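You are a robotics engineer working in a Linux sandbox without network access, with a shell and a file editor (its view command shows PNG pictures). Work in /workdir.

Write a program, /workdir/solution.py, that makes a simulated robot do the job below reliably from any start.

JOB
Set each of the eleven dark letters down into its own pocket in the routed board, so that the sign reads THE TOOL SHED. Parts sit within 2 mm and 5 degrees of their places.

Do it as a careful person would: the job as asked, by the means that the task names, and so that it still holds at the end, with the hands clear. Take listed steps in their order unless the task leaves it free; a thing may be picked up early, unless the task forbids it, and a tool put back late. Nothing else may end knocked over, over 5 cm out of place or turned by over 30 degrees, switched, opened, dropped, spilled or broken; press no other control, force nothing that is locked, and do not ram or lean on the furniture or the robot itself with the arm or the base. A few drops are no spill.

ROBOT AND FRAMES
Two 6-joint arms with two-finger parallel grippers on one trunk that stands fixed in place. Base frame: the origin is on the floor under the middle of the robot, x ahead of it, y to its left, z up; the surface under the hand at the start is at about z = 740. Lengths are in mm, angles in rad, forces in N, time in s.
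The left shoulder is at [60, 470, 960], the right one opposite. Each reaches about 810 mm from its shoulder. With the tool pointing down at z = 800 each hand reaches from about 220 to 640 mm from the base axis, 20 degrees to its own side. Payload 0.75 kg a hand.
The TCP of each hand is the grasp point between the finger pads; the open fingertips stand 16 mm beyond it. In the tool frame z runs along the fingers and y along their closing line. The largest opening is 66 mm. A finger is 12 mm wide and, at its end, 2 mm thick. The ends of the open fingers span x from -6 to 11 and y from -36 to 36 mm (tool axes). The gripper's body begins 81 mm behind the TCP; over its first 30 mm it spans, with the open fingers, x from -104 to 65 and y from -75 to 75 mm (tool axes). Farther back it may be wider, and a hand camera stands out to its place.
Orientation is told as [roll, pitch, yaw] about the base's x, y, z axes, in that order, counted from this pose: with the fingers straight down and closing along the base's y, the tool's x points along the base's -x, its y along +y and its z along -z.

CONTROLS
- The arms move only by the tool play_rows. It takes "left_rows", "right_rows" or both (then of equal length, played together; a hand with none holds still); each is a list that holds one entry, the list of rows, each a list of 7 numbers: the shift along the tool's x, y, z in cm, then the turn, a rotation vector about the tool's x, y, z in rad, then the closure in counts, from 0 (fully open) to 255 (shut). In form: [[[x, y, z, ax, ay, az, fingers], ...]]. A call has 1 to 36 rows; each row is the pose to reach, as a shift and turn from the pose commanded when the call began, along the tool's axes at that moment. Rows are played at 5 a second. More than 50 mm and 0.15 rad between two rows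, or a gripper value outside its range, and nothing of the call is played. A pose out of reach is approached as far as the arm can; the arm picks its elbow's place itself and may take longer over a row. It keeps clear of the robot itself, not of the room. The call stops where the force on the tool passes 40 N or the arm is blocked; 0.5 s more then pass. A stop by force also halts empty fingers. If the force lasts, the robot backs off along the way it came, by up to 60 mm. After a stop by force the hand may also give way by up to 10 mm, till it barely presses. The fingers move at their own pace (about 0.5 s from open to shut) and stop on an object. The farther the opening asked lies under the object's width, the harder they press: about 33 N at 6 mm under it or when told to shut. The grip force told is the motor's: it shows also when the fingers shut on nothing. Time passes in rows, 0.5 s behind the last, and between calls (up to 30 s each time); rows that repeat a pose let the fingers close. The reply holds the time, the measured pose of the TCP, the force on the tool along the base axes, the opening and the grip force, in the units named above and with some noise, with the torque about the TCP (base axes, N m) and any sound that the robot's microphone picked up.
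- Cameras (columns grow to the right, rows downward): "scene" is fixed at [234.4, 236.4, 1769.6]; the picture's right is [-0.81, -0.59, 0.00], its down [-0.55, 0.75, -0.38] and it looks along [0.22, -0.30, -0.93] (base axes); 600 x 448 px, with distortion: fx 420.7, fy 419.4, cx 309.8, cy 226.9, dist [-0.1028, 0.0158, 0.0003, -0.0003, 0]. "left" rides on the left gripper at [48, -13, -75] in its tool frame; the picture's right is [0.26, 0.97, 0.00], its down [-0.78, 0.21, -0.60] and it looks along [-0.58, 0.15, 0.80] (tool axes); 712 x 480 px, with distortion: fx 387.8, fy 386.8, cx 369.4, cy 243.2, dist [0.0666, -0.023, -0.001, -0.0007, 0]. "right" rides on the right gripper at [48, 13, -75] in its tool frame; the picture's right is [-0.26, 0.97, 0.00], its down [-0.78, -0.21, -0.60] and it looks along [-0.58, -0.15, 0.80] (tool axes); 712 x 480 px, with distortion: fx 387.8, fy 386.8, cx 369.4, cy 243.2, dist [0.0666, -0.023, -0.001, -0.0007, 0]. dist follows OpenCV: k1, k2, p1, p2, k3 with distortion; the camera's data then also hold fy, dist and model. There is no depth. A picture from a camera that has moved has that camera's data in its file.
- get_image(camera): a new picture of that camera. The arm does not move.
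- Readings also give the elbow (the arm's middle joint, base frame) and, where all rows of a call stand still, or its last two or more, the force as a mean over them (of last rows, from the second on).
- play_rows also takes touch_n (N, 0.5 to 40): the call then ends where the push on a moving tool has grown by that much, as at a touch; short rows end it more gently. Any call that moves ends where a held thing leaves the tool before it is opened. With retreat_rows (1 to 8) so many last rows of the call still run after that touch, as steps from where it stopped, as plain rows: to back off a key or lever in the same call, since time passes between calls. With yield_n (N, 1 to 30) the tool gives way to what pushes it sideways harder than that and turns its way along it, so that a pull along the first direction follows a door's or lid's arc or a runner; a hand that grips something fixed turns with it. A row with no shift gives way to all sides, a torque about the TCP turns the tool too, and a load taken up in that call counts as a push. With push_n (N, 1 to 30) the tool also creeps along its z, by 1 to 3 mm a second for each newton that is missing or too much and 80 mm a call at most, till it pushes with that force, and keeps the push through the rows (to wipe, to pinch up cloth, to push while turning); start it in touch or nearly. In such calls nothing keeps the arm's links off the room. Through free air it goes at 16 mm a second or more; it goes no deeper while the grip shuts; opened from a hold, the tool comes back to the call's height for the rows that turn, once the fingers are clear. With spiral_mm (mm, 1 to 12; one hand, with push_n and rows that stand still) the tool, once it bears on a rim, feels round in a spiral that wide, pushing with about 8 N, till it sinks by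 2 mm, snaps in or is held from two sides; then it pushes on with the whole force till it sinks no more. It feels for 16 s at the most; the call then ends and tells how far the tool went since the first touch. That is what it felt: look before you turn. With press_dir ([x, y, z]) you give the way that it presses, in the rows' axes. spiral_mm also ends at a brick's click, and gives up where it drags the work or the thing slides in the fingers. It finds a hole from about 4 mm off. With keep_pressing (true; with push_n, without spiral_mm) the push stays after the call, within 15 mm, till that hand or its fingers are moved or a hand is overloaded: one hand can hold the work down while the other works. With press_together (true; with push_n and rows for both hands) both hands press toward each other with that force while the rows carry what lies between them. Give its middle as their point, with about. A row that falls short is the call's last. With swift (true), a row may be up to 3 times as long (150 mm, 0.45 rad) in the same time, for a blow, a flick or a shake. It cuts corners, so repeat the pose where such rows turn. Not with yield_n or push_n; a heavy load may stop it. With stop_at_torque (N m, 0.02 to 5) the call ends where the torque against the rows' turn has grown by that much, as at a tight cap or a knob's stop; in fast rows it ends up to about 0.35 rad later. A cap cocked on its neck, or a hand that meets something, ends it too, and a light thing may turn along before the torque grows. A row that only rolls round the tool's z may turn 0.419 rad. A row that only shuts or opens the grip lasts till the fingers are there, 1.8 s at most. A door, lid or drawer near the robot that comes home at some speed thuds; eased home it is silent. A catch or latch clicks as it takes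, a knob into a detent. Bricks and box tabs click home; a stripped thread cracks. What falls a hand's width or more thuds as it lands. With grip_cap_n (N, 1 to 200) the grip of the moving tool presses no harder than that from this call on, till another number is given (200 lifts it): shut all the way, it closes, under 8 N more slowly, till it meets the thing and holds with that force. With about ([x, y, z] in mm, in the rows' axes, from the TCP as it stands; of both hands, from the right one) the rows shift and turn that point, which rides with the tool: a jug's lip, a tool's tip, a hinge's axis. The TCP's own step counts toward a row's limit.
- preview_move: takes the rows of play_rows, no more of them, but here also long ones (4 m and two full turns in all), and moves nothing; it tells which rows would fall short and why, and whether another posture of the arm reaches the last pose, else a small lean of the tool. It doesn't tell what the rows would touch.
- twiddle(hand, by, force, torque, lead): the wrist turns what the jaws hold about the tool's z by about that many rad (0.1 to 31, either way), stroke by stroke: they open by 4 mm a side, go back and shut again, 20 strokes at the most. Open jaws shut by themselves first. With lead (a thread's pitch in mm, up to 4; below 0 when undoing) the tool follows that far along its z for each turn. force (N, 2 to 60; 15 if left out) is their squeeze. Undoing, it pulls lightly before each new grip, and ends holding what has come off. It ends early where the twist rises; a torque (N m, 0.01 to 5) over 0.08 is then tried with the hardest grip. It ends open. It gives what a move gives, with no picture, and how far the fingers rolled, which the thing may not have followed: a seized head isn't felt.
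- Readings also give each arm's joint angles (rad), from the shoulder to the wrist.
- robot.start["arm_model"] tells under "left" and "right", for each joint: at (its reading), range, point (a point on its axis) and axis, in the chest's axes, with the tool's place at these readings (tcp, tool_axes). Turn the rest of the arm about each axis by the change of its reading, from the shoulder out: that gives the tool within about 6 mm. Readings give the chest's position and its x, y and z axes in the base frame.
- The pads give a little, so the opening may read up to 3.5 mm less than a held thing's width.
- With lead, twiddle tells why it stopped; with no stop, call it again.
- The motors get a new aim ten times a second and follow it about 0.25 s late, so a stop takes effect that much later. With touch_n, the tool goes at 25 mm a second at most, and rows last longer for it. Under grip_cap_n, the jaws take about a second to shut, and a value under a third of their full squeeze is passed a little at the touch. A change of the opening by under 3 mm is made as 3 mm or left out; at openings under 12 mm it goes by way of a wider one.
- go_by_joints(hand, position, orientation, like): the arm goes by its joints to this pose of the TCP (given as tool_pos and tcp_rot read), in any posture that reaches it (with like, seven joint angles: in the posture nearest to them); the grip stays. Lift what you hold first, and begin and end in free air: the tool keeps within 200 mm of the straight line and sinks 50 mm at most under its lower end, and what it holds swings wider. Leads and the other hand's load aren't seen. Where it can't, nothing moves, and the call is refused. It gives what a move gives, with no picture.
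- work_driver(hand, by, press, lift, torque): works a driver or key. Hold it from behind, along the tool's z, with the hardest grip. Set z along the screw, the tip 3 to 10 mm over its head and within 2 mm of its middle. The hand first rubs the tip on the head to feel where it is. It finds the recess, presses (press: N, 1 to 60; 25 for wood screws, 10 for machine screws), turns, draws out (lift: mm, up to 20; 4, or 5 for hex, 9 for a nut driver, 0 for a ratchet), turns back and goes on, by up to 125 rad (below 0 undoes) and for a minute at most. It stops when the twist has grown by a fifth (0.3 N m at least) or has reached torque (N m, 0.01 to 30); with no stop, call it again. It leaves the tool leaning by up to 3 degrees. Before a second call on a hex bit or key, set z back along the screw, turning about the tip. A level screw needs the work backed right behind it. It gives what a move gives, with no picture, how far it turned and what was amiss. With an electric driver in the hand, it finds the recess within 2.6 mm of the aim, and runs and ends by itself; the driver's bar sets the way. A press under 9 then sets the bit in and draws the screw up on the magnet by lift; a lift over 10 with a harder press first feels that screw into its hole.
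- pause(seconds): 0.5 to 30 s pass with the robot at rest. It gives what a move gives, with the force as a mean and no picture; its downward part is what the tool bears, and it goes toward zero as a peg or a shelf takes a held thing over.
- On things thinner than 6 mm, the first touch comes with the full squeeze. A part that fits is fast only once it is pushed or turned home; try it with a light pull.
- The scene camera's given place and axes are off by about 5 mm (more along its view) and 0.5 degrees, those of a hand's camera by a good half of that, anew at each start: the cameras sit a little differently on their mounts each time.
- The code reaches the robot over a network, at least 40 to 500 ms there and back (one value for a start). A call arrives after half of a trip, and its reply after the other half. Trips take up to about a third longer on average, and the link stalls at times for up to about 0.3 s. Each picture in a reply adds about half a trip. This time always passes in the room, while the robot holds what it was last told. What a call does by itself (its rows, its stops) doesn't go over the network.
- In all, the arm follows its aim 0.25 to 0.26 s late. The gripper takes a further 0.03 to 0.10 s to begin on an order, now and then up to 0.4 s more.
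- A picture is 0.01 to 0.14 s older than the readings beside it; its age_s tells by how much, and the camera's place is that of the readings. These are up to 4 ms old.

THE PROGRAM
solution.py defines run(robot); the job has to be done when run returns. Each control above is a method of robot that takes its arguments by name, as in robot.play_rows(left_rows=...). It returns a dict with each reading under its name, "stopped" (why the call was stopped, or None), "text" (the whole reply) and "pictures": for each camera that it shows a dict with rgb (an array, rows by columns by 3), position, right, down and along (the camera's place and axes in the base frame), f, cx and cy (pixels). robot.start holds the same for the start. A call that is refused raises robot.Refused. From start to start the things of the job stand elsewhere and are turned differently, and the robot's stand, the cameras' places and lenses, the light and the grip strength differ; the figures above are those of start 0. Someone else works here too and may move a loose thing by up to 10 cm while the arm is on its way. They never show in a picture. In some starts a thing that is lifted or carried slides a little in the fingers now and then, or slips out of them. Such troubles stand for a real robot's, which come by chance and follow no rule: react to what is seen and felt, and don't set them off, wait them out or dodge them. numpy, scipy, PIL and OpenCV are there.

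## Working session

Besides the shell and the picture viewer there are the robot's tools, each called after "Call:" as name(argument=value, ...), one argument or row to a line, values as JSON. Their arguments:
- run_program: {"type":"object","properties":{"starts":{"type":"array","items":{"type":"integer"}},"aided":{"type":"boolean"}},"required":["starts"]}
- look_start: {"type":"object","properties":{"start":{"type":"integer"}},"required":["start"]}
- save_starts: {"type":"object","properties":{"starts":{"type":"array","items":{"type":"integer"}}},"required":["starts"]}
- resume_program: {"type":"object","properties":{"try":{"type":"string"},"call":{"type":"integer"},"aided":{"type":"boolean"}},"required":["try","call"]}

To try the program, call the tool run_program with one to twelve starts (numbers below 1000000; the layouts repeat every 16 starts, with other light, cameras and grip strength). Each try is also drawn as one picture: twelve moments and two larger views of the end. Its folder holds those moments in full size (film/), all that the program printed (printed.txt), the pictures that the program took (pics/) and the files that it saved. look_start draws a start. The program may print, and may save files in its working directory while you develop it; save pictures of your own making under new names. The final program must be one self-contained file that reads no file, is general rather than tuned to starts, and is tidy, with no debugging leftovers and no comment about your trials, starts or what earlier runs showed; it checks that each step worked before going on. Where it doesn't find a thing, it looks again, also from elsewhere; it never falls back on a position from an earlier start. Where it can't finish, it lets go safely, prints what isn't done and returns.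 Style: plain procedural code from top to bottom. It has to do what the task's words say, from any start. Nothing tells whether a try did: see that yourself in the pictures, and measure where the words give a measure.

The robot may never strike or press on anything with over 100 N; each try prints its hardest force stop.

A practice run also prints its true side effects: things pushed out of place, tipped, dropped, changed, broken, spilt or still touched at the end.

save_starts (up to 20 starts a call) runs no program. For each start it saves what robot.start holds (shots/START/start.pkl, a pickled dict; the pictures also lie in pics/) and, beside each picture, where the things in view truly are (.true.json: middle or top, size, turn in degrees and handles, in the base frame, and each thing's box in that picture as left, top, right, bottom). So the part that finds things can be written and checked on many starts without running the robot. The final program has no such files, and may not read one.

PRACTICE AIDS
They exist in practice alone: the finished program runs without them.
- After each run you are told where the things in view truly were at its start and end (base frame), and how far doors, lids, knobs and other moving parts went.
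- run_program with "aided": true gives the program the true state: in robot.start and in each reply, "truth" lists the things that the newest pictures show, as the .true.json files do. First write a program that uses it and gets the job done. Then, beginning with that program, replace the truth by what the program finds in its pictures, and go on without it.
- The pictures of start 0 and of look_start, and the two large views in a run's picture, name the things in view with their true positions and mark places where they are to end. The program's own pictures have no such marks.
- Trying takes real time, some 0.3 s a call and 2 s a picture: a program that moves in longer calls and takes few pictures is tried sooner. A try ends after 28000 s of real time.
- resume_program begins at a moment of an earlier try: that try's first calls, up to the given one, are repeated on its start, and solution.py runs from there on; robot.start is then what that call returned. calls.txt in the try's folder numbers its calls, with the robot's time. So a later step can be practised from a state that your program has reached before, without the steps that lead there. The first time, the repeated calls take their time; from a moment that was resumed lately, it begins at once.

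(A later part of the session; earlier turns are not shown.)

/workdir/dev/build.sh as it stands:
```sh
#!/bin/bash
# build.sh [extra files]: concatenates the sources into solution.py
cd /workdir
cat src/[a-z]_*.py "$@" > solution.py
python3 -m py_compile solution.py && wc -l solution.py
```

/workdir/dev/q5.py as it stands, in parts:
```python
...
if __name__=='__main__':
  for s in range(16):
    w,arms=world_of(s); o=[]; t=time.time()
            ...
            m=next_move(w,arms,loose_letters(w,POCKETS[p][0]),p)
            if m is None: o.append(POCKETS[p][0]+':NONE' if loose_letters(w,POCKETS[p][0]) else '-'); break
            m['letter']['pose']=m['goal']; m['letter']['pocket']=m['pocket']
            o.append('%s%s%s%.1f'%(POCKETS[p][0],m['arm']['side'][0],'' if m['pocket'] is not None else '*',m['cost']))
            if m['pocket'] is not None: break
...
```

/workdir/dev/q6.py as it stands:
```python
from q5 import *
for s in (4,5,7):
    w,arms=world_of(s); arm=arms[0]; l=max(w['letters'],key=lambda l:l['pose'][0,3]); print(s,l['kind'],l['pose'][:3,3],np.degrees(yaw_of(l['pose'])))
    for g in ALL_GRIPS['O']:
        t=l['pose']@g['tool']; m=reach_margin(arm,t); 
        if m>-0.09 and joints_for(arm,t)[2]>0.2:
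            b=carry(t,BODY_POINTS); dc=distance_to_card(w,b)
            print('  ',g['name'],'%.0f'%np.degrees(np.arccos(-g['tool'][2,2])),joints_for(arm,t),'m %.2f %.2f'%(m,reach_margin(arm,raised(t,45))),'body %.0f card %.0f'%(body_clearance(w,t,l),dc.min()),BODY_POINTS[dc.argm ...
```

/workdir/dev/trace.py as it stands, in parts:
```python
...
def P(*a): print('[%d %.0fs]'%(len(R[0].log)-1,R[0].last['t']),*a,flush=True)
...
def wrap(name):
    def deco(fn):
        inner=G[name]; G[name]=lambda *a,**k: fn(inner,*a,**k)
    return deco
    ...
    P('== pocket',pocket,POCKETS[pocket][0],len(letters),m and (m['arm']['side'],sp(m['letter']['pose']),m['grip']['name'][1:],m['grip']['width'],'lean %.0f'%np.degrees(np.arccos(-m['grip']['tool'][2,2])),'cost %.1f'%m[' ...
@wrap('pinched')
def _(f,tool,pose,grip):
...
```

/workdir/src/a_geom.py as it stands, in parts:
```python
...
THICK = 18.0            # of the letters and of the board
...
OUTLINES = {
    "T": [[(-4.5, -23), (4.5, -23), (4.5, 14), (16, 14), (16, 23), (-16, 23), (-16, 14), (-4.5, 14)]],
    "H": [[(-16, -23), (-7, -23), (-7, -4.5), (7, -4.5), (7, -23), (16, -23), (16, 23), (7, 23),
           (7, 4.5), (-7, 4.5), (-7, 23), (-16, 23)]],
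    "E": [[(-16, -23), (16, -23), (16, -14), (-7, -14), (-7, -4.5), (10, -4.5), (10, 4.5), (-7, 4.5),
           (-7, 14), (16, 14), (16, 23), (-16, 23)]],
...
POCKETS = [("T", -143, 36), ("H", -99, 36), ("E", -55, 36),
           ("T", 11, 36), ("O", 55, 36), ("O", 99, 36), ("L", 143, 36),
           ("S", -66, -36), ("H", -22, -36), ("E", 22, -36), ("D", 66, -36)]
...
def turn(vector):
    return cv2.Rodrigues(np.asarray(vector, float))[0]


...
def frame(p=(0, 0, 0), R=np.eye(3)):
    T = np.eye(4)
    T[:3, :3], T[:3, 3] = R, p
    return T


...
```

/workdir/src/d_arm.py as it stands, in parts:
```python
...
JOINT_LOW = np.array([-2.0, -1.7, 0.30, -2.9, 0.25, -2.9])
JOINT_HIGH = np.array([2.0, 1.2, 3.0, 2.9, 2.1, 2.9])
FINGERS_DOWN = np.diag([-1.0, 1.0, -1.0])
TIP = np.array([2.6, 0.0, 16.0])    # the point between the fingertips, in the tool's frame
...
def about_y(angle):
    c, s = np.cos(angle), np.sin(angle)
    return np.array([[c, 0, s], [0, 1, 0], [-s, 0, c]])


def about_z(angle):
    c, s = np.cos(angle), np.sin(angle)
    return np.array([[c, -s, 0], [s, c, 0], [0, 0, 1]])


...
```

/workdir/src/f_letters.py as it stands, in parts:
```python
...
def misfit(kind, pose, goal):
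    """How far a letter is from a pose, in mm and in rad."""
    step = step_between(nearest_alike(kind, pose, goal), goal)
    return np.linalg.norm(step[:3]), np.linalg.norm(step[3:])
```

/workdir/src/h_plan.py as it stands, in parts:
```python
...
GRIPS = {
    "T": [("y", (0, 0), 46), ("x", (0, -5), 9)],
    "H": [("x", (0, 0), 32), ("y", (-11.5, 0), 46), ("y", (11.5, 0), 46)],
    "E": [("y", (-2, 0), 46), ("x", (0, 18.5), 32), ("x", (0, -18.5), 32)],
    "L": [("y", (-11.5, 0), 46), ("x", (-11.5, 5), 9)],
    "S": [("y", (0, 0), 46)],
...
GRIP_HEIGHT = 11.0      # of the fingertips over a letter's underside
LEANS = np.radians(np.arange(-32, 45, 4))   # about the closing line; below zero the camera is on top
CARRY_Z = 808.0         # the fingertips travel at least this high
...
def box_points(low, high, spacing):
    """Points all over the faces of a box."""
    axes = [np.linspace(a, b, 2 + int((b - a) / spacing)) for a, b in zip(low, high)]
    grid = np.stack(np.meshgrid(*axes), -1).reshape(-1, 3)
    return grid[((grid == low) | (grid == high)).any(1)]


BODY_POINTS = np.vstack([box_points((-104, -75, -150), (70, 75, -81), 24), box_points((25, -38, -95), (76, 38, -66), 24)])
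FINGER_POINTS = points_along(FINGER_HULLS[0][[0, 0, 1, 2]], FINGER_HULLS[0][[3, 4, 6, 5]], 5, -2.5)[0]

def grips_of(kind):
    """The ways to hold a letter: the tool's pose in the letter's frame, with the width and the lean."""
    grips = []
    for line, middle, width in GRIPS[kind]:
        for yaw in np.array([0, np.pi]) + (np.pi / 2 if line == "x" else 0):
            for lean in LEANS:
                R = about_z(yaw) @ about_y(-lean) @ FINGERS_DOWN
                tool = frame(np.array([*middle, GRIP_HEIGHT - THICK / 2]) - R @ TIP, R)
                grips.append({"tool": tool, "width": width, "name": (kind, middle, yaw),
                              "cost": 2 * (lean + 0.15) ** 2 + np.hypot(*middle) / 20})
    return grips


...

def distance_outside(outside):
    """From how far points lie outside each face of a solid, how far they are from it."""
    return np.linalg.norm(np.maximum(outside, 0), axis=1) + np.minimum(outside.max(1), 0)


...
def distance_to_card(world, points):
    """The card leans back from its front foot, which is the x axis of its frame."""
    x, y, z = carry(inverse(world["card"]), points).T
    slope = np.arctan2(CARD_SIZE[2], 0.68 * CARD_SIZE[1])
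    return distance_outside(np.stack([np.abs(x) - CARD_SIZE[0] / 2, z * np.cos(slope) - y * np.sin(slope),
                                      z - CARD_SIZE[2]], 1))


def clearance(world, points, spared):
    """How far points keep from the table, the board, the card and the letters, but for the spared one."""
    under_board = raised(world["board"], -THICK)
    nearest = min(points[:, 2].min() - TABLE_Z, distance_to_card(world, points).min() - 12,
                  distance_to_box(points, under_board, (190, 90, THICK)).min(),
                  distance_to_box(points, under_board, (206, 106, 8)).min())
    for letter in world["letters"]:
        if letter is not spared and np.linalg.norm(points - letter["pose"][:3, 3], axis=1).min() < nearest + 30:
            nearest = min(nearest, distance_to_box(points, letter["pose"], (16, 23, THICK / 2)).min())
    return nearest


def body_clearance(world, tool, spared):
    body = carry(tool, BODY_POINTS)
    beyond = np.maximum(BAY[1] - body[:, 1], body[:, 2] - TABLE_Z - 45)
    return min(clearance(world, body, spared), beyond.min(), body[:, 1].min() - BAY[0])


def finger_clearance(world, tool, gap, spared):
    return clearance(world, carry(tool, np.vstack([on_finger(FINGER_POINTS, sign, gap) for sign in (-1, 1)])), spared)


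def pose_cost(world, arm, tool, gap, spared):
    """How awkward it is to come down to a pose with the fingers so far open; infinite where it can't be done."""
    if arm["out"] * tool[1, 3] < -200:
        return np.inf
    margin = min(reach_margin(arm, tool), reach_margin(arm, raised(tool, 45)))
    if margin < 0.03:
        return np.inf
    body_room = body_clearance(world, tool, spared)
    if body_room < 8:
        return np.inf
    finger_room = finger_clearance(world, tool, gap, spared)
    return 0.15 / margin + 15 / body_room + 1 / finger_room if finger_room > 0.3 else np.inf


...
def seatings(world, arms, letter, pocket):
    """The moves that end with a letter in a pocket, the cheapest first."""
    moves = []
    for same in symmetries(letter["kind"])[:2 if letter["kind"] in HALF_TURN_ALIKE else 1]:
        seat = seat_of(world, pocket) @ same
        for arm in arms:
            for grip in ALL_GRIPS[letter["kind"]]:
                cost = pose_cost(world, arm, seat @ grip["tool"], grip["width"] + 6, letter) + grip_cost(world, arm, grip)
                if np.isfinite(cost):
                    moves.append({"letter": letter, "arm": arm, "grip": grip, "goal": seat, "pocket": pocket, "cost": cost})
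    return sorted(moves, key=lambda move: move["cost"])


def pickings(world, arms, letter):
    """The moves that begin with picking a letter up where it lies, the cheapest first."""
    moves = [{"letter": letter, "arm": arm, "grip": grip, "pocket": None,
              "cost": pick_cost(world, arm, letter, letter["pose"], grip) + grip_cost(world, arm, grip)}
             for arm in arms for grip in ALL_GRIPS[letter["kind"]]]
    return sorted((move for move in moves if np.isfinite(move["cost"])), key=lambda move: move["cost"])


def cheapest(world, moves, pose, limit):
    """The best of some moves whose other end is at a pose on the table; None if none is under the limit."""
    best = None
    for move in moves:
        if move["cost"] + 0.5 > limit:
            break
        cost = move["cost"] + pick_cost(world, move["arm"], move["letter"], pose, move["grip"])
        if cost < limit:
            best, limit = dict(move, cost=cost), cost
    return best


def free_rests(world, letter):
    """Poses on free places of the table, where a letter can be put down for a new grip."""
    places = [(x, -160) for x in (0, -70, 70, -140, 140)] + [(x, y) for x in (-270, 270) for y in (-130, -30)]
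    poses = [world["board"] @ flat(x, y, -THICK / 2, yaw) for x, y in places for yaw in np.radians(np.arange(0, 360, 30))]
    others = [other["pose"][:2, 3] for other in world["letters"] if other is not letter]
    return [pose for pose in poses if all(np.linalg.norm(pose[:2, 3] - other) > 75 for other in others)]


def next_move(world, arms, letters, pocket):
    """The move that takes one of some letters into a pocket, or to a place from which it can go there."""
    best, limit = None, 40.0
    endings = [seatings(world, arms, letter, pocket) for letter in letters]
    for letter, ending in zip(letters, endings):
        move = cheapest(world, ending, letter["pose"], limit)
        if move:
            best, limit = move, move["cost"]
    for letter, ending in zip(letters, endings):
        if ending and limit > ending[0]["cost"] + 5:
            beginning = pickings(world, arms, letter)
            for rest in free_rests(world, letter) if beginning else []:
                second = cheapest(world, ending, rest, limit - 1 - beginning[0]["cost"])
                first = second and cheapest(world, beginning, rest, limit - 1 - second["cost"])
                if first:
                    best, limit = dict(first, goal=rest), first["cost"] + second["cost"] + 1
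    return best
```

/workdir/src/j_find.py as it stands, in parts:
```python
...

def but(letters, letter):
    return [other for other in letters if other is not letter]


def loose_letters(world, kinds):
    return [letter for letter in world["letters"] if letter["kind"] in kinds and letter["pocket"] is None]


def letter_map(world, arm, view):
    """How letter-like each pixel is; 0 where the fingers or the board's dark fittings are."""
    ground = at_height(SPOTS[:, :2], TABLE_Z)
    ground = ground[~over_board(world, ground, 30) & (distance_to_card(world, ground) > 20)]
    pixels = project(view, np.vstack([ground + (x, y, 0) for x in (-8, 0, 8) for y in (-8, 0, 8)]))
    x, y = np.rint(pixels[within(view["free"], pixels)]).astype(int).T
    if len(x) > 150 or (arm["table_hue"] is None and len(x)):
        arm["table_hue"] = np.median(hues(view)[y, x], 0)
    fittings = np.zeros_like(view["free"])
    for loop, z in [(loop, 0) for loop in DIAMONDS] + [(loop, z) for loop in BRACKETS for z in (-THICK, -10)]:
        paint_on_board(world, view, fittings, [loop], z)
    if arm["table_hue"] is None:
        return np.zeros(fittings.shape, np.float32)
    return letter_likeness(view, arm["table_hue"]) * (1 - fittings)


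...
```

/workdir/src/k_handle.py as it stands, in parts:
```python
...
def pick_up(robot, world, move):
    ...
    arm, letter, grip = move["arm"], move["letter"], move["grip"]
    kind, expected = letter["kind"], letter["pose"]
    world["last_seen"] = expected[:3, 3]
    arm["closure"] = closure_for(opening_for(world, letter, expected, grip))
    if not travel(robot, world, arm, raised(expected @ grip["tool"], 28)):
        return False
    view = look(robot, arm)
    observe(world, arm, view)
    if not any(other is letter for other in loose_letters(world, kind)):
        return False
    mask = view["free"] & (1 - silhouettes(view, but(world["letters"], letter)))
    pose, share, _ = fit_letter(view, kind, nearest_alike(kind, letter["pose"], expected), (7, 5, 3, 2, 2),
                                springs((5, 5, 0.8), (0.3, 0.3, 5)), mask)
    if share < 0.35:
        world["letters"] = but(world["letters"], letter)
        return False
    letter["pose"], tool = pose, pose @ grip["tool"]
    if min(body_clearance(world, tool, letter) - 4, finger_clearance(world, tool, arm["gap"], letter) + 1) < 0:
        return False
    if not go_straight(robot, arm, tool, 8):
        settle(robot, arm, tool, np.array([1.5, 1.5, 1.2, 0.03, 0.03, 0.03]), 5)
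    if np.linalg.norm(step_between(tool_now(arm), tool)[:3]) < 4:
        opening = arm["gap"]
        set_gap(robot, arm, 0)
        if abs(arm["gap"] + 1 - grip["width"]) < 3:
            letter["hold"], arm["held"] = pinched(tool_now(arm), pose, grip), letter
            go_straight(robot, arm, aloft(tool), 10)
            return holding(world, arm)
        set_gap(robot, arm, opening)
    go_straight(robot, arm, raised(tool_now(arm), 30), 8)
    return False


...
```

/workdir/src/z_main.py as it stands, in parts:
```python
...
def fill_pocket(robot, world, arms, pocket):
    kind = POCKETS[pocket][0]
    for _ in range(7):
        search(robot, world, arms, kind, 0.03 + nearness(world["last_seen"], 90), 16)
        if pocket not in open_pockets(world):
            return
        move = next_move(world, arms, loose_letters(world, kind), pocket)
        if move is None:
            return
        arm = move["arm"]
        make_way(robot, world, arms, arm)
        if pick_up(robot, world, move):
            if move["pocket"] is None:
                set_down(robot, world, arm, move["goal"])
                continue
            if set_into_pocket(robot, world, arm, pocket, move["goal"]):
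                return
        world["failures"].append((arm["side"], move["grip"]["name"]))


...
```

View /workdir/pics/q7.png

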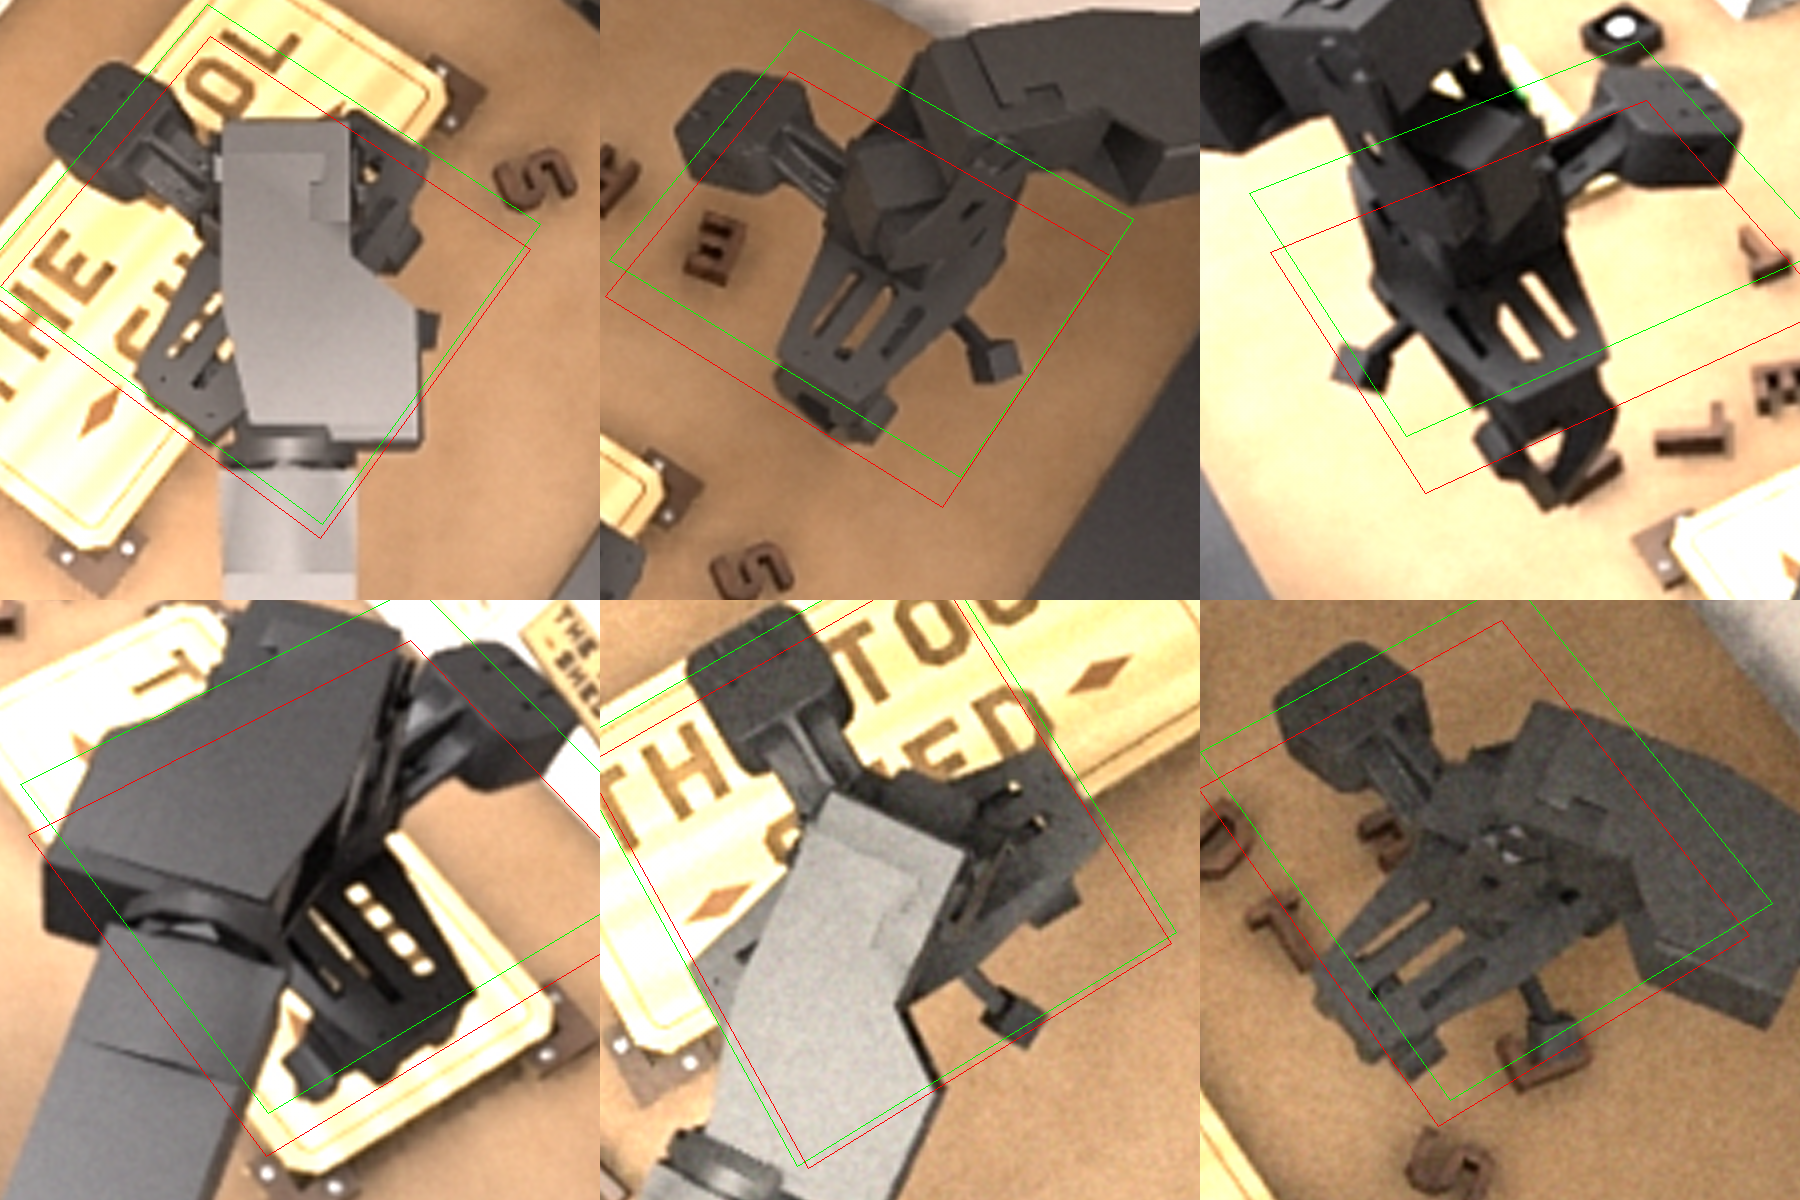

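```bash
cd /workdir; cat > dev/ed.py <<'E'
def sub(f,a,b):
    f='/workdir/'+f; s=open(f).read(); assert s.count(a)==1,(f,a,s.count(a)); open(f,'w').write(s.replace(a,b,1))
E
cd dev; python3 - <<'E'
from ed import sub
sub('src/h_plan.py','''BODY_POINTS = np.vstack([box_points((-104, -75, -150), (70, 75, -81), 24), box_points((25, -38, -95), (76, 38, -66), 24)])''',
'''# The gripper's rail, its motor and the camera.
BODY_POINTS = np.vstack([box_points((-42, -76, -150), (40, 76, -81), 22), box_points((-104, -33, -150), (-42, 33, -81), 22),
                         box_points((40, -28, -100), (66, 28, -80), 14), box_points((40, -26, -80), (58, 26, -67), 14)])''')
sub('src/h_plan.py','np.arange(-32, 45, 4)','np.arange(-40, 57, 4)')
sub('src/h_plan.py','distance_to_card(world, points).min() - 12','distance_to_card(world, points).min() - 6')
sub('src/d_arm.py','JOINT_HIGH = np.array([2.0, 1.2, 3.0, 2.9, 2.1, 2.9])','JOINT_HIGH = np.array([2.0, 1.22, 3.0, 2.9, 2.1, 2.9])')
sub('src/h_plan.py','''    return best


''' if False else '''                    best, limit = dict(first, goal=rest), first["cost"] + second["cost"] + 1
    return best
''','''                    best, limit = dict(first, goal=rest), first["cost"] + second["cost"] + 1
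    return best


def clearing_move(world, arms, letters, pocket):
    """A move that takes a neighbour away from one of some letters that can't be picked up for it, or None."""
    for letter in letters:
        for other in but(loose_letters(world, OUTLINES), letter):
            if np.linalg.norm(other["pose"][:3, 3] - letter["pose"][:3, 3]) < 160:
                if next_move(dict(world, letters=but(world["letters"], other)), arms, [letter], pocket):
                    beginning = pickings(world, arms, other)
                    moves = [(cheapest(world, beginning, rest, 40), rest) for rest in free_rests(world, None)]
                    moves = [dict(move, goal=rest) for move, rest in moves if move]
                    if moves:
                        return min(moves, key=lambda move: move["cost"])
    return None
''')
s=open('/workdir/src/j_find.py').read()
a=s.index('def but('); b=s.index('def letter_map')
blk=s[a:b]; open('/workdir/src/j_find.py','w').write(s[:a]+s[b:])
sub('src/h_plan.py','def distance_outside(',blk+'def distance_outside(')
sub('src/h_plan.py','''    others = [other["pose"][:2, 3] for other in world["letters"] if other is not letter]''','''    others = [other["pose"][:2, 3] for other in but(world["letters"], letter)]''')
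sub('src/z_main.py','''        move = next_move(world, arms, loose_letters(world, kind), pocket)
''','''        letters = loose_letters(world, kind)
        move = next_move(world, arms, letters, pocket) or clearing_move(world, arms, letters, pocket)
''')
sub('dev/q5.py',"p)\n            if m is None","p) or clearing_move(w,arms,loose_letters(w,POCKETS[p][0]),p)\n            if m is None")
sub('dev/q5.py',"o.append('%s%s%s%.1f'%(POCKETS[p][0],m['arm']['side'][0],'' if m['pocket'] is not None else '*',m['cost']))","o.append('%s%s%s%.1f/%.0f'%(m['letter']['kind'],m['arm']['side'][0],'' if m['pocket'] is not None else '*',m['cost'],np.degrees(np.arcsin(-m['grip']['tool'][2,0]))))")
E
python3 q5.py
```

```text
0 Tl1.5/-8 Hl1.6/-12 El2.5/-20 Tr4.9/-32 Or3.7/28 Ol*1.5/-16 Or1.7/-16 Ll*1.8/-12 Lr2.2/-12 Sr3.4/-32 Hr2.7/-24 Er1.8/-12 Dr4.9/-36 2s
1 Tl1.6/-8 Hl1.7/-12 El2.7/-20 Tr3.9/-32 Or2.7/-24 Ol*1.9/-20 Or1.7/-16 Ll*1.8/-12 Lr2.2/-12 Sr3.7/-32 Hr2.6/-24 Er1.8/-12 Dr2.5/16 2s
2 Tl1.5/-8 Hl1.6/-12 El2.5/-20 Tr3.6/-32 Or2.2/-20 Ol*1.8/16 Or1.7/-16 Ll*1.8/-8 Lr2.2/-16 Sr3.4/-32 Hr2.7/-20 Er1.7/-16 Dr4.1/-36 2s
3 Tl1.6/-8 Hl1.6/-12 El2.5/-20 Tr3.7/-32 Or2.4/-20 Ol*1.5/-16 Or1.7/-16 Ll*1.8/-4 Lr2.2/-16 Sr3.5/-32 Hr2.8/-20 Er1.8/-16 Dr4.1/36 2s
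4 Tl2.0/-8 Hl1.8/-12 El2.5/-20 Tr3.7/-32 Ol*1.6/-16 Or2.2/-20 O:NONE Ll*1.8/-8 Lr2.2/-16 Sr3.4/-32 Hr2.7/-24 Er1.8/-12 Dr3.7/32 2s
5 Tl2.3/-0 Hl1.7/-12 El2.5/-20 Tr3.7/-32 Ol*2.3/-28 Or2.1/-20 O:NONE Ll*1.8/-12 Lr2.2/-12 Sr3.5/-32 Hr2.6/-24 Er1.8/-16 Dr2.5/-24 2s
6 Tl4.2/-8 Hl1.7/-12 El2.4/-20 Tr3.9/-32 Or3.1/-28 Ol*1.7/-20 Or1.7/-16 Ll*1.8/-8 Lr2.2/-16 Sr3.8/-32 Hr2.7/-24 Er1.8/-12 Dr2.3/12 2s
7 Tl1.7/-4 Hl1.6/-12 El2.5/-24 Tr3.9/-32 Ol*1.6/-16 Or2.2/-20 Or7.1/40 Ll*1.8/-4 Lr2.2/-16 Sr3.4/-32 Hr2.8/-24 Er1.8/-12 Dr2.9/24 3s
8 Tl1.5/-8 Hl1.7/-12 El2.6/-20 Tr3.7/-32 Or2.9/-28 Ol*1.8/-16 Or1.7/-16 Ll*1.9/-12 Lr2.2/-12 Sr3.5/-32 Hr2.8/-20 Er1.8/-16 Dr2.8/20 2s
9 Tl1.5/-8 Hl1.7/-12 El2.5/-20 Tr4.1/-32 Or2.8/20 Ol*1.9/-24 Or1.7/-16 Ll*1.8/-12 Lr2.2/-12 Sr3.4/-32 Hr2.8/-20 Er1.8/-12 Dr4.2/32 2s
10 Tl1.9/-4 Hl1.6/-12 El2.5/-20 Tr3.8/-32 Or2.8/20 Ol*1.7/-16 Or1.7/-16 Ll*1.8/-8 Lr2.2/-16 Sr3.5/-32 Hr2.6/-24 Er1.8/-12 Dr2.9/24 2s
11 Tl1.5/-8 Hl1.6/-12 El2.6/-20 Tr4.1/-32 Or2.8/20 Ol*1.7/12 Or1.7/-16 Ll*1.9/-8 Lr2.2/-12 Sr3.5/-32 Hr2.6/-24 Er1.8/-16 Dr2.4/16 2s
12 Tl1.6/-4 Hl1.6/-12 El2.5/-20 Tr3.9/-32 Or4.3/-32 Ol*1.9/16 Or1.7/-16 Ll*1.8/-12 Lr2.2/-12 Sr3.5/-32 Hr2.5/-24 Er1.8/-16 Dr2.3/-20 2s
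13 Tl1.8/-4 Hl1.6/-12 El2.6/-20 Tr4.2/-32 Or2.8/24 Ol*1.6/-16 Or1.7/-16 Ll*1.8/-8 Lr2.2/-16 Sr3.5/-32 Hr2.6/-24 Er1.8/-12 Dr5.0/-40 2s
14 Tl1.8/-4 Hl1.6/-12 El2.7/-20 Tr3.8/-32 Or2.6/-24 Ol*1.7/-16 Or1.7/-16 Ll*1.8/-12 Lr2.3/-12 Sr3.5/-32 Hr2.7/-24 Er1.8/-12 Dr3.8/28 2s
15 Tl1.8/-4 Hl1.7/-12 El2.5/-20 Tr3.7/-32 Or2.2/-20 Ol*1.8/-20 Or1.7/-16 Ll*1.8/-12 Lr2.2/-12 Sr3.4/-32 Hr2.6/-24 Er1.8/-12 Dr2.2/-20 2s
```

```bash
cd /workdir/dev; sed -i "s/for s in (4,5,7)/for s in (4,5)/; s/if m>-0.09 and joints_for(arm,t)\[2\]>0.2/if m>-0.03 and joints_for(arm,t)[2]>0.2/" q6.py; python3 q6.py
```

```text
4 O [ 762. -288.  749.] -86.0
   ('O', (0, 0), np.float64(1.5707963267948966)) 40 [ 0.3   1.24  0.61 -0.25  0.62  0.38] m -0.02 0.07 body -3 card 3 [-42.  76. -81.] low 39 fing 7.8
   ('O', (0, 0), np.float64(1.5707963267948966)) 44 [ 0.3   1.19  0.75 -0.36  0.47  0.49] m 0.03 0.12 body -2 card 4 [-42.  76. -81.] low 32 fing 7.6
   ('O', (0, 0), np.float64(1.5707963267948966)) 48 [ 0.3   1.16  0.85 -0.53  0.35  0.66] m 0.06 0.16 body 2 card 8 [-42.  76. -81.] low 25 fing 7.3
   ('O', (0, 0), np.float64(1.5707963267948966)) 52 [ 0.31  1.14  0.93 -0.83  0.26  0.96] m 0.01 0.05 body 0 card 13 [-42.  76. -81.] low 18 fing 7.1
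   ('O', (0, 0), np.float64(4.71238898038469)) 40 [ 0.3   1.22  0.67 -0.26  0.59 -2.74] m 0.00 0.09 body -2 card 4 [ 40. -76. -81.] low 17 fing 7.9
5 O [ 760. -297.  749.] -101.0
   ('O', (0, 0), np.float64(1.5707963267948966)) 48 [ 0.36  1.22  0.73 -0.78  0.58  1.08] m 0.00 0.10 body 7 card 37 [-42.  76. -81.] low 25 fing 4.0
   ('O', (0, 0), np.float64(1.5707963267948966)) 52 [ 0.37  1.2   0.81 -0.99  0.52  1.29] m 0.02 0.12 body 0 card 41 [-42.  76. -81.] low 18 fing 3.7
   ('O', (0, 0), np.float64(1.5707963267948966)) 56 [ 0.37  1.19  0.87 -1.22  0.49  1.52] m 0.03 0.13 body -7 card 45 [-42.  76. -81.] low 11 fing 3.3
```

```bash
cd /workdir/dev; python3 - <<'E'
from ed import sub
s=open('/workdir/src/h_plan.py').read()
a=s.index('def grips_of('); b=s.index('def but(')
s=s[:a]+'''def grips_of(kind, skews):
    """The ways to hold a letter, each with the tool's pose in the letter's frame and the width there.

    A skew is a roll and a twist of the closing line against the faces, in degrees.
    """
    grips = []
    for (line, middle, width), yaw, lean, (roll, twist) in itertools.product(GRIPS[kind], (0, 180), LEANS, skews):
        yaw += 90 if line == "x" else 0
        R = about_z(np.radians(yaw + twist)) @ turn((np.radians(roll), 0, 0)) @ about_y(-lean) @ FINGERS_DOWN
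        tip = np.array([*middle, GRIP_HEIGHT - THICK / 2 - abs(roll) * width / 130])
        grips.append({"tool": frame(tip - R @ TIP, R), "width": width, "name": (kind, middle, yaw),
                      "cost": 2 * (lean + 0.15) ** 2 + np.hypot(*middle) / 20 + 0.3 * (abs(roll) + abs(twist))})
    return grips


SQUARE_GRIPS = {kind: grips_of(kind, [(0, 0)]) for kind in GRIPS}
ALL_GRIPS = {kind: grips_of(kind, list(itertools.product((0, -9, 9), (0, -10, 10)))) for kind in GRIPS}


'''+s[b:]
open('/workdir/src/h_plan.py','w').write(s)
sub('src/h_plan.py','''            for grip in ALL_GRIPS[letter["kind"]]:
                cost = pose_cost''','''            for grip in SQUARE_GRIPS[letter["kind"]]:
                cost = pose_cost''')
sub('src/h_plan.py','if body_room < 8:','if body_room < 6:')
sub('src/k_handle.py','''    if not any(other is letter for other in loose_letters(world, kind)):
        return False
''','''    for letter in loose_letters(world, kind):
        if (np.array(misfit(kind, letter["pose"], expected)) < (15, 0.25)).all():
            break
    else:
        return False
''')
sub('src/k_handle.py','''if abs(arm["gap"] + 1 - grip["width"]) < 3:''','''if abs(arm["gap"] - grip["width"]) < 4.5:''')
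sub('src/k_handle.py','''    if min(body_clearance(world, tool, letter) - 4, finger_clearance(world, tool, arm["gap"], letter) + 1) < 0:
        return False''','''    if body_clearance(world, tool, letter) < 2 or finger_clearance(world, tool, arm["gap"], letter) < -1:
        return False''')
sub('dev/trace.py',"@wrap('pinched')","""@wrap('clearing_move')
def _(f,world,arms,letters,pocket):
    m=f(world,arms,letters,pocket); P('== CLEARING',m and m['letter']['kind']); return m
@wrap('pinched')""")
sub('dev/q5.py',"for s in range(16):","for s in (0,4,5,7):")
E
python3 q5.py; cd ..; dev/build.sh dev/trace.py
```

```text
0 Tl1.5/-8 Hl1.6/-12 El2.5/-20 Tr4.9/-32 Or3.7/28 Ol*1.5/-16 Or1.7/-16 Ll*1.8/-12 Lr2.2/-12 Sr3.4/-32 Hr2.7/-24 Er1.8/-12 Dr4.9/-36 3s
4 Tl2.0/-8 Hl1.8/-12 El2.5/-20 Tr3.7/-32 Ol*1.6/-16 Or2.2/-20 Or*10.1/44 Or1.6/-12 Ll*1.8/-8 Lr2.2/-16 Sr3.4/-32 Hr2.7/-24 Er1.8/-12 Dr3.7/32 4s
5 Tl2.3/-0 Hl1.7/-12 El2.5/-20 Tr3.7/-32 Ol*2.3/-28 Or2.1/-20 Or*10.5/48 Or1.6/-12 Ll*1.8/-12 Lr2.2/-12 Sr3.5/-32 Hr2.6/-24 Er1.8/-16 Dr2.5/-24 4s
7 Tl1.7/-4 Hl1.6/-12 El2.5/-24 Tr3.9/-32 Ol*1.6/-16 Or2.2/-20 Or7.1/40 Ll*1.8/-4 Lr2.2/-16 Sr3.4/-32 Hr2.8/-24 Er1.8/-12 Dr2.9/24 4s
1705 solution.py
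```

Call:
run_program(
  starts=[3,4],
  aided=true,
)

```text
start 3: the program ran to its end; ended at 2112 s after 1237 calls; force stops 1, the hardest at 40 N; side effects: none; picture: runs/014_start3/film.png
truly, at the start (base frame, mm): t-shaped letter middle [530.0, -295.0, 749.0], turned -87.0 degrees; h-shaped letter middle [371.0, 287.0, 749.0], turned -110.0 degrees; e-shaped letter middle [374.0, -278.0, 749.0], turned -24.0 degrees; t-shaped letter middle [490.0, 376.0, 749.0], turned 147.0 degrees; o-shaped letter middle [625.0, 288.0, 749.0], turned -59.0 degrees; o-shaped letter middle [625.0, -261.0, 749.0], turned -99.0 degrees; l-shaped letter middle [452.0, 293.0, 749.0], turned 104.0 degrees; s-shaped letter middle [463.0, -264.0, 749.0], turned -81.0 degrees; h-shaped letter middle [655.0, -327.0, 749.0], turned -12.0 degrees; e-shaped letter middle [554.0, 269.0, 749.0], turned -106.0 degrees; d-shaped letter middle [696.0, -240.0, 749.0], turned -159.0 degrees; routed sign board middle [495.0, 0.0, 749.0], turned -90.0 degrees
truly, at the end (base frame, mm): t-shaped letter middle [530.0, -11.0, 761.0], turned -90.0 degrees; h-shaped letter middle [531.0, 98.0, 761.0], turned 90.0 degrees; e-shaped letter middle [458.0, -23.0, 761.0], turned -90.0 degrees; t-shaped letter middle [531.0, 142.0, 761.0], turned -91.0 degrees; o-shaped letter middle [530.0, -100.0, 761.0], turned -90.0 degrees; o-shaped letter middle [530.0, -56.0, 761.0], turned -90.0 degrees; l-shaped letter middle [531.0, -144.0, 761.0], turned -90.0 degrees; s-shaped letter middle [458.0, 65.0, 761.0], turned -90.0 degrees; h-shaped letter middle [458.0, 21.0, 761.0], turned 90.0 degrees; e-shaped letter middle [530.0, 54.0, 761.0], turned -90.0 degrees; d-shaped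 letter middle [458.0, -67.0, 761.0], turned -89.0 degrees; radio module middle [463.0, 537.0, 758.0], turned -90.0 degrees; motor driver middle [463.0, 582.0, 760.0], turned -90.0 degrees; motor driver middle [517.0, 537.0, 760.0], turned -90.0 degrees; motor driver middle [517.0, 582.0, 760.0], turned -90.0 degrees; motor driver middle [463.0, 627.0, 760.0], turned -90.0 degrees
0, -57], [470, 69]]
[1197 2025s]   observe right (479.7 -59.8 881.2 y-100 t170.1) 0.8s  puzzles [[455, -15], [530, -54], [464, 69], [524, 57]]
[1200 2032s]   observe left (421.2 59.7 883.1 y-179 t168.0) 0.4s  puzzles [[530, 60], [458, 69]]
[1202 2036s]   observe left (422.5 58.9 885.2 y100 t168.0) 0.6s  puzzles [[455, -15], [533, -54], [452, 66]]
[1205 2044s]   observe right (480.4 -123.2 882.4 y-140 t168.0) 0.2s  puzzles [[527, -57]]
[1207 2048s]   observe right (419.5 -179.1 881.9 y150 t151.5) 0.0s  puzzles []
[1209 2051s]   observe right (359.7 -0.6 884.0 y180 t168.5) 1.0s  puzzles [[527, 60], [452, -15], [533, -54], [452, 60]]
[1211 2055s]   observe right (540.0 -121.1 880.4 y-100 t169.8) 0.7s  puzzles [[527, -54], [524, 54], [440, -24]]
[1214 2063s]   observe left (422.6 60.9 884.0 y-149 t152.0) 0.4s  puzzles [[530, 63], [458, 69]]
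[1216 2068s]   observe left (538.7 242.4 877.4 y100 t167.4) 0.2s  puzzles [[527, 60]]
[1219 2076s]   observe right (538.4 -360.4 946.9 y-100 t152.3) 0.0s  puzzles []
[1222 2082s]   observe left (418.1 301.4 949.3 y-149 t152.0) 0.3s  puzzles [[461, 549], [515, 549]]
[1224 2085s]   observe left (415.5 420.8 881.3 y-150 t151.8) 0.2s  puzzles [[461, 549]]
[1224 2085s] == pocket 9 E 0 None 0.0s
[1224 2085s] == CLEARING None
[1226 2088s]   drift [-0.66  2.06  0.03] [ 0.01 -0.16 -0.04]
[1226 2088s]   sits H 0.87/84 [ 0.17 -0.64 -1.14] [ 0.28 -0.18 -0.  ] TRUE h d[-1. -1.  0.] y90.0 t0
[1226 2088s]   sits T 0.87/91 [ 0.98  0.05 -1.4 ] [-0.71 -0.04 -0.85] TRUE t d[ 0. -1.  0.] y-91.0 t0
[1226 2088s]   sits H 0.76/122 [-0.7  -0.03  1.06] [-1.01  2.14 -0.36] TRUE h d[ 0. -1.  0.] y90.0 t0
[1229 2096s]   SITS? False D 0.66/71 [-0.09  0.46 -1.87] [-2.04  0.21  0.99] TRUE d d[-1. -1.  0.] y-89.0 t0
[1229 2096s]   SITS? False O 0.70/114 [ 0.63  0.07 -2.17] [-1.82 -0.33 -0.53] TRUE o d[-1. -1.  0.] y-90.0 t0
[1229 2096s]   sits L 0.65/83 [ 0.4  -0.24 -1.17] [-0.01  0.57  0.14] TRUE l d[ 0. -1.  0.] y-90.0 t0
[1231 2098s]   SITS? None T 0.83/41 [-0.46  0.6  -0.25] [-0.03  0.34 -0.01] TRUE t d[-1. -0.  0.] y-90.0 t0
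[1231 2098s]   sits D 0.69/117 [-0.6  -0.    0.73] [ 0.59 -1.07  0.75] TRUE d d[-1. -1.  0.] y-89.0 t0
[1231 2098s]   sits O 0.70/116 [-0.45 -0.14 -0.45] [-0.69  0.18  0.49] TRUE o d[-1. -1.  0.] y-90.0 t0
[1236 2108s]   drift [ 3.45 -1.03  6.1 ] [-0.99 -1.19  0.08]
Not done: the E in pocket 3 of 11.
Not done: the O in pocket 5 of 11.
Not done: the S in pocket 8 of 11.
Not done: the E in pocket 10 of 11.
[1237 2112s] end cpu 110

start 4: the program ran to its end; ended at 1665 s after 818 calls; force stops 0; side effects: none; picture: runs/014_start4/film.png
truly, at the start (base frame, mm): t-shaped letter middle [497.0, -277.0, 749.0], turned -108.0 degrees; h-shaped letter middle [460.0, 261.0, 749.0], turned -137.0 degrees; e-shaped letter middle [478.0, -366.0, 749.0], turned -40.0 degrees; t-shaped letter middle [607.0, 374.0, 749.0], turned -174.0 degrees; o-shaped letter middle [628.0, 260.0, 749.0], turned -82.0 degrees; o-shaped letter middle [762.0, -288.0, 749.0], turned -86.0 degrees; l-shaped letter middle [445.0, 347.0, 749.0], turned 108.0 degrees; s-shaped letter middle [413.0, -257.0, 749.0], turned -52.0 degrees; h-shaped letter middle [584.0, -381.0, 749.0], turned 27.0 degrees; e-shaped letter middle [552.0, 257.0, 749.0], turned -101.0 degrees; d-shaped letter middle [674.0, -262.0, 749.0], turned -162.0 degrees; routed sign board middle [495.0, 0.0, 749.0], turned -90.0 degrees
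truly, at the end (base frame, mm): t-shaped letter middle [530.0, -11.0, 761.0], turned -90.0 degrees; h-shaped letter middle [531.0, 98.0, 761.0], turned 90.0 degrees; e-shaped letter middle [459.0, -22.0, 761.0], turned -90.0 degrees; t-shaped letter middle [530.0, 143.0, 761.0], turned -90.0 degrees; o-shaped letter middle [531.0, -55.0, 761.0], turned 90.0 degrees; o-shaped letter middle [530.0, -100.0, 761.0], turned -90.0 degrees; l-shaped letter middle [530.0, -144.0, 761.0], turned -90.0 degrees; s-shaped letter middle [458.0, 65.0, 761.0], turned 90.0 degrees; h-shaped letter middle [458.0, 21.0, 761.0], turned 90.0 degrees; e-shaped letter middle [530.0, 54.0, 761.0], turned -90.0 degrees; d-shaped letter middle [458.0, -67.0, 761.0], turned -90.0 degrees; radio module middle [463.0, 537.0, 758.0], turned -90.0 degrees; motor driver middle [463.0, 582.0, 760.0], turned -90.0 degrees; motor driver middle [517.0, 537.0, 760.0], turned -90.0 degrees; motor driver middle [517.0, 582.0, 760.0], turned -90.0 degrees; motor driver middle [463.0, 627.0, 760.0], turned -90.0 degrees
 right (480.5 -60.3 946.1 y-140 t169.9) 0.6s  puzzles [[467, 3], [464, 39], [542, -78]]
[782 1577s]   observe right (358.0 -60.3 879.4 y-140 t167.7) 0.8s  puzzles [[467, -42], [464, -3], [470, 42], [533, -69]]
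[784 1581s]   observe right (479.0 -180.1 878.3 y-140 t167.4) 0.2s  puzzles [[539, -81]]
[786 1584s]   observe right (541.5 -240.8 881.9 y-100 t168.2) 0.9s  puzzles [[536, -81], [476, 45], [476, 0], [482, -36]]
[789 1593s]   observe left (419.8 -0.1 877.1 y-150 t167.8) 0.3s  puzzles [[464, 0], [464, 39]]
[792 1601s]   observe right (359.5 -359.5 946.8 y-100 t152.1) 0.0s  puzzles []
[795 1608s]   observe left (418.8 239.9 946.0 y-150 t151.9) 0.2s  puzzles [[473, 51]]
[797 1613s]   observe left (540.4 181.0 878.4 y100 t167.9) 0.5s  puzzles [[536, -69], [479, -27]]
[800 1622s]   observe right (300.6 -180.9 944.7 y-100 t152.0) 0.2s  puzzles [[467, -36]]
[803 1629s]   observe left (479.6 359.4 945.1 y-150 t152.0) 0.0s  puzzles []
[805 1634s]   observe left (599.6 360.5 944.3 y100 t151.8) 0.0s  puzzles []
[805 1634s] == pocket 9 E 0 None 0.0s
[805 1634s] == CLEARING None
[807 1638s]   sits H 0.69/124 [-0.03 -0.11  0.14] [-0.92  1.59 -0.22] TRUE h d[ 0. -1.  0.] y90.0 t0
[807 1638s]   SITS? None E 0.60/36 [-0.24 -0.16 -0.74] [-0.18  0.57  0.15] TRUE e d[-1. -1.  0.] y-90.0 t0
[807 1638s]   SITS? False T 0.82/91 [ 0.38  0.49 -1.73] [-1.09 -0.29 -0.19] TRUE t d[-1.  0.  0.] y-90.0 t0
[810 1647s]   drift [-0.45 -0.91 -1.51] [-0.3   0.14  0.08]
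[810 1647s]   sits L 0.75/83 [ 0.48 -0.44 -1.52] [ 0.2   0.54 -0.22] TRUE l d[-1. -1.  0.] y-90.0 t0
[810 1647s]   SITS? False D 0.66/54 [-0.35  0.52 -1.83] [-1.93 -0.03  0.28] TRUE d d[-1. -1.  0.] y-90.0 t0
[810 1647s]   SITS? False O 0.69/116 [ 0.61  0.16 -2.28] [-1.68 -0.37 -0.02] TRUE o d[-1. -1.  0.] y-90.0 t0
[812 1649s]   SITS? None T 0.81/37 [-0.18  0.5  -0.25] [0.26 0.41 0.66] TRUE t d[-1.  0.  0.] y-90.0 t0
[812 1649s]   SITS? False D 0.66/117 [-1.43 -0.32  1.37] [-0.19 -2.57 -0.24] TRUE d d[-1. -1.  0.] y-90.0 t0
[812 1649s]   sits O 0.63/116 [-0.21  0.06 -0.88] [-0.39  0.07 -0.07] TRUE o d[-1. -1.  0.] y-90.0 t0
[817 1660s]   sits E 0.78/61 [-0.09 -0.3  -1.12] [ 0.16  0.02 -0.1 ] TRUE e d[-1. -1.  0.] y-90.0 t0
[817 1660s]   sits T 0.69/90 [ 0.02  0.4  -1.09] [-0.91  0.32 -0.46] TRUE t d[-1.  0.  0.] y-90.0 t0
Not done: the O in pocket 5 of 11.
Not done: the S in pocket 8 of 11.
Not done: the H in pocket 9 of 11.
Not done: the E in pocket 10 of 11.
Not done: the D in pocket 11 of 11.
[818 1665s] end cpu 102
```

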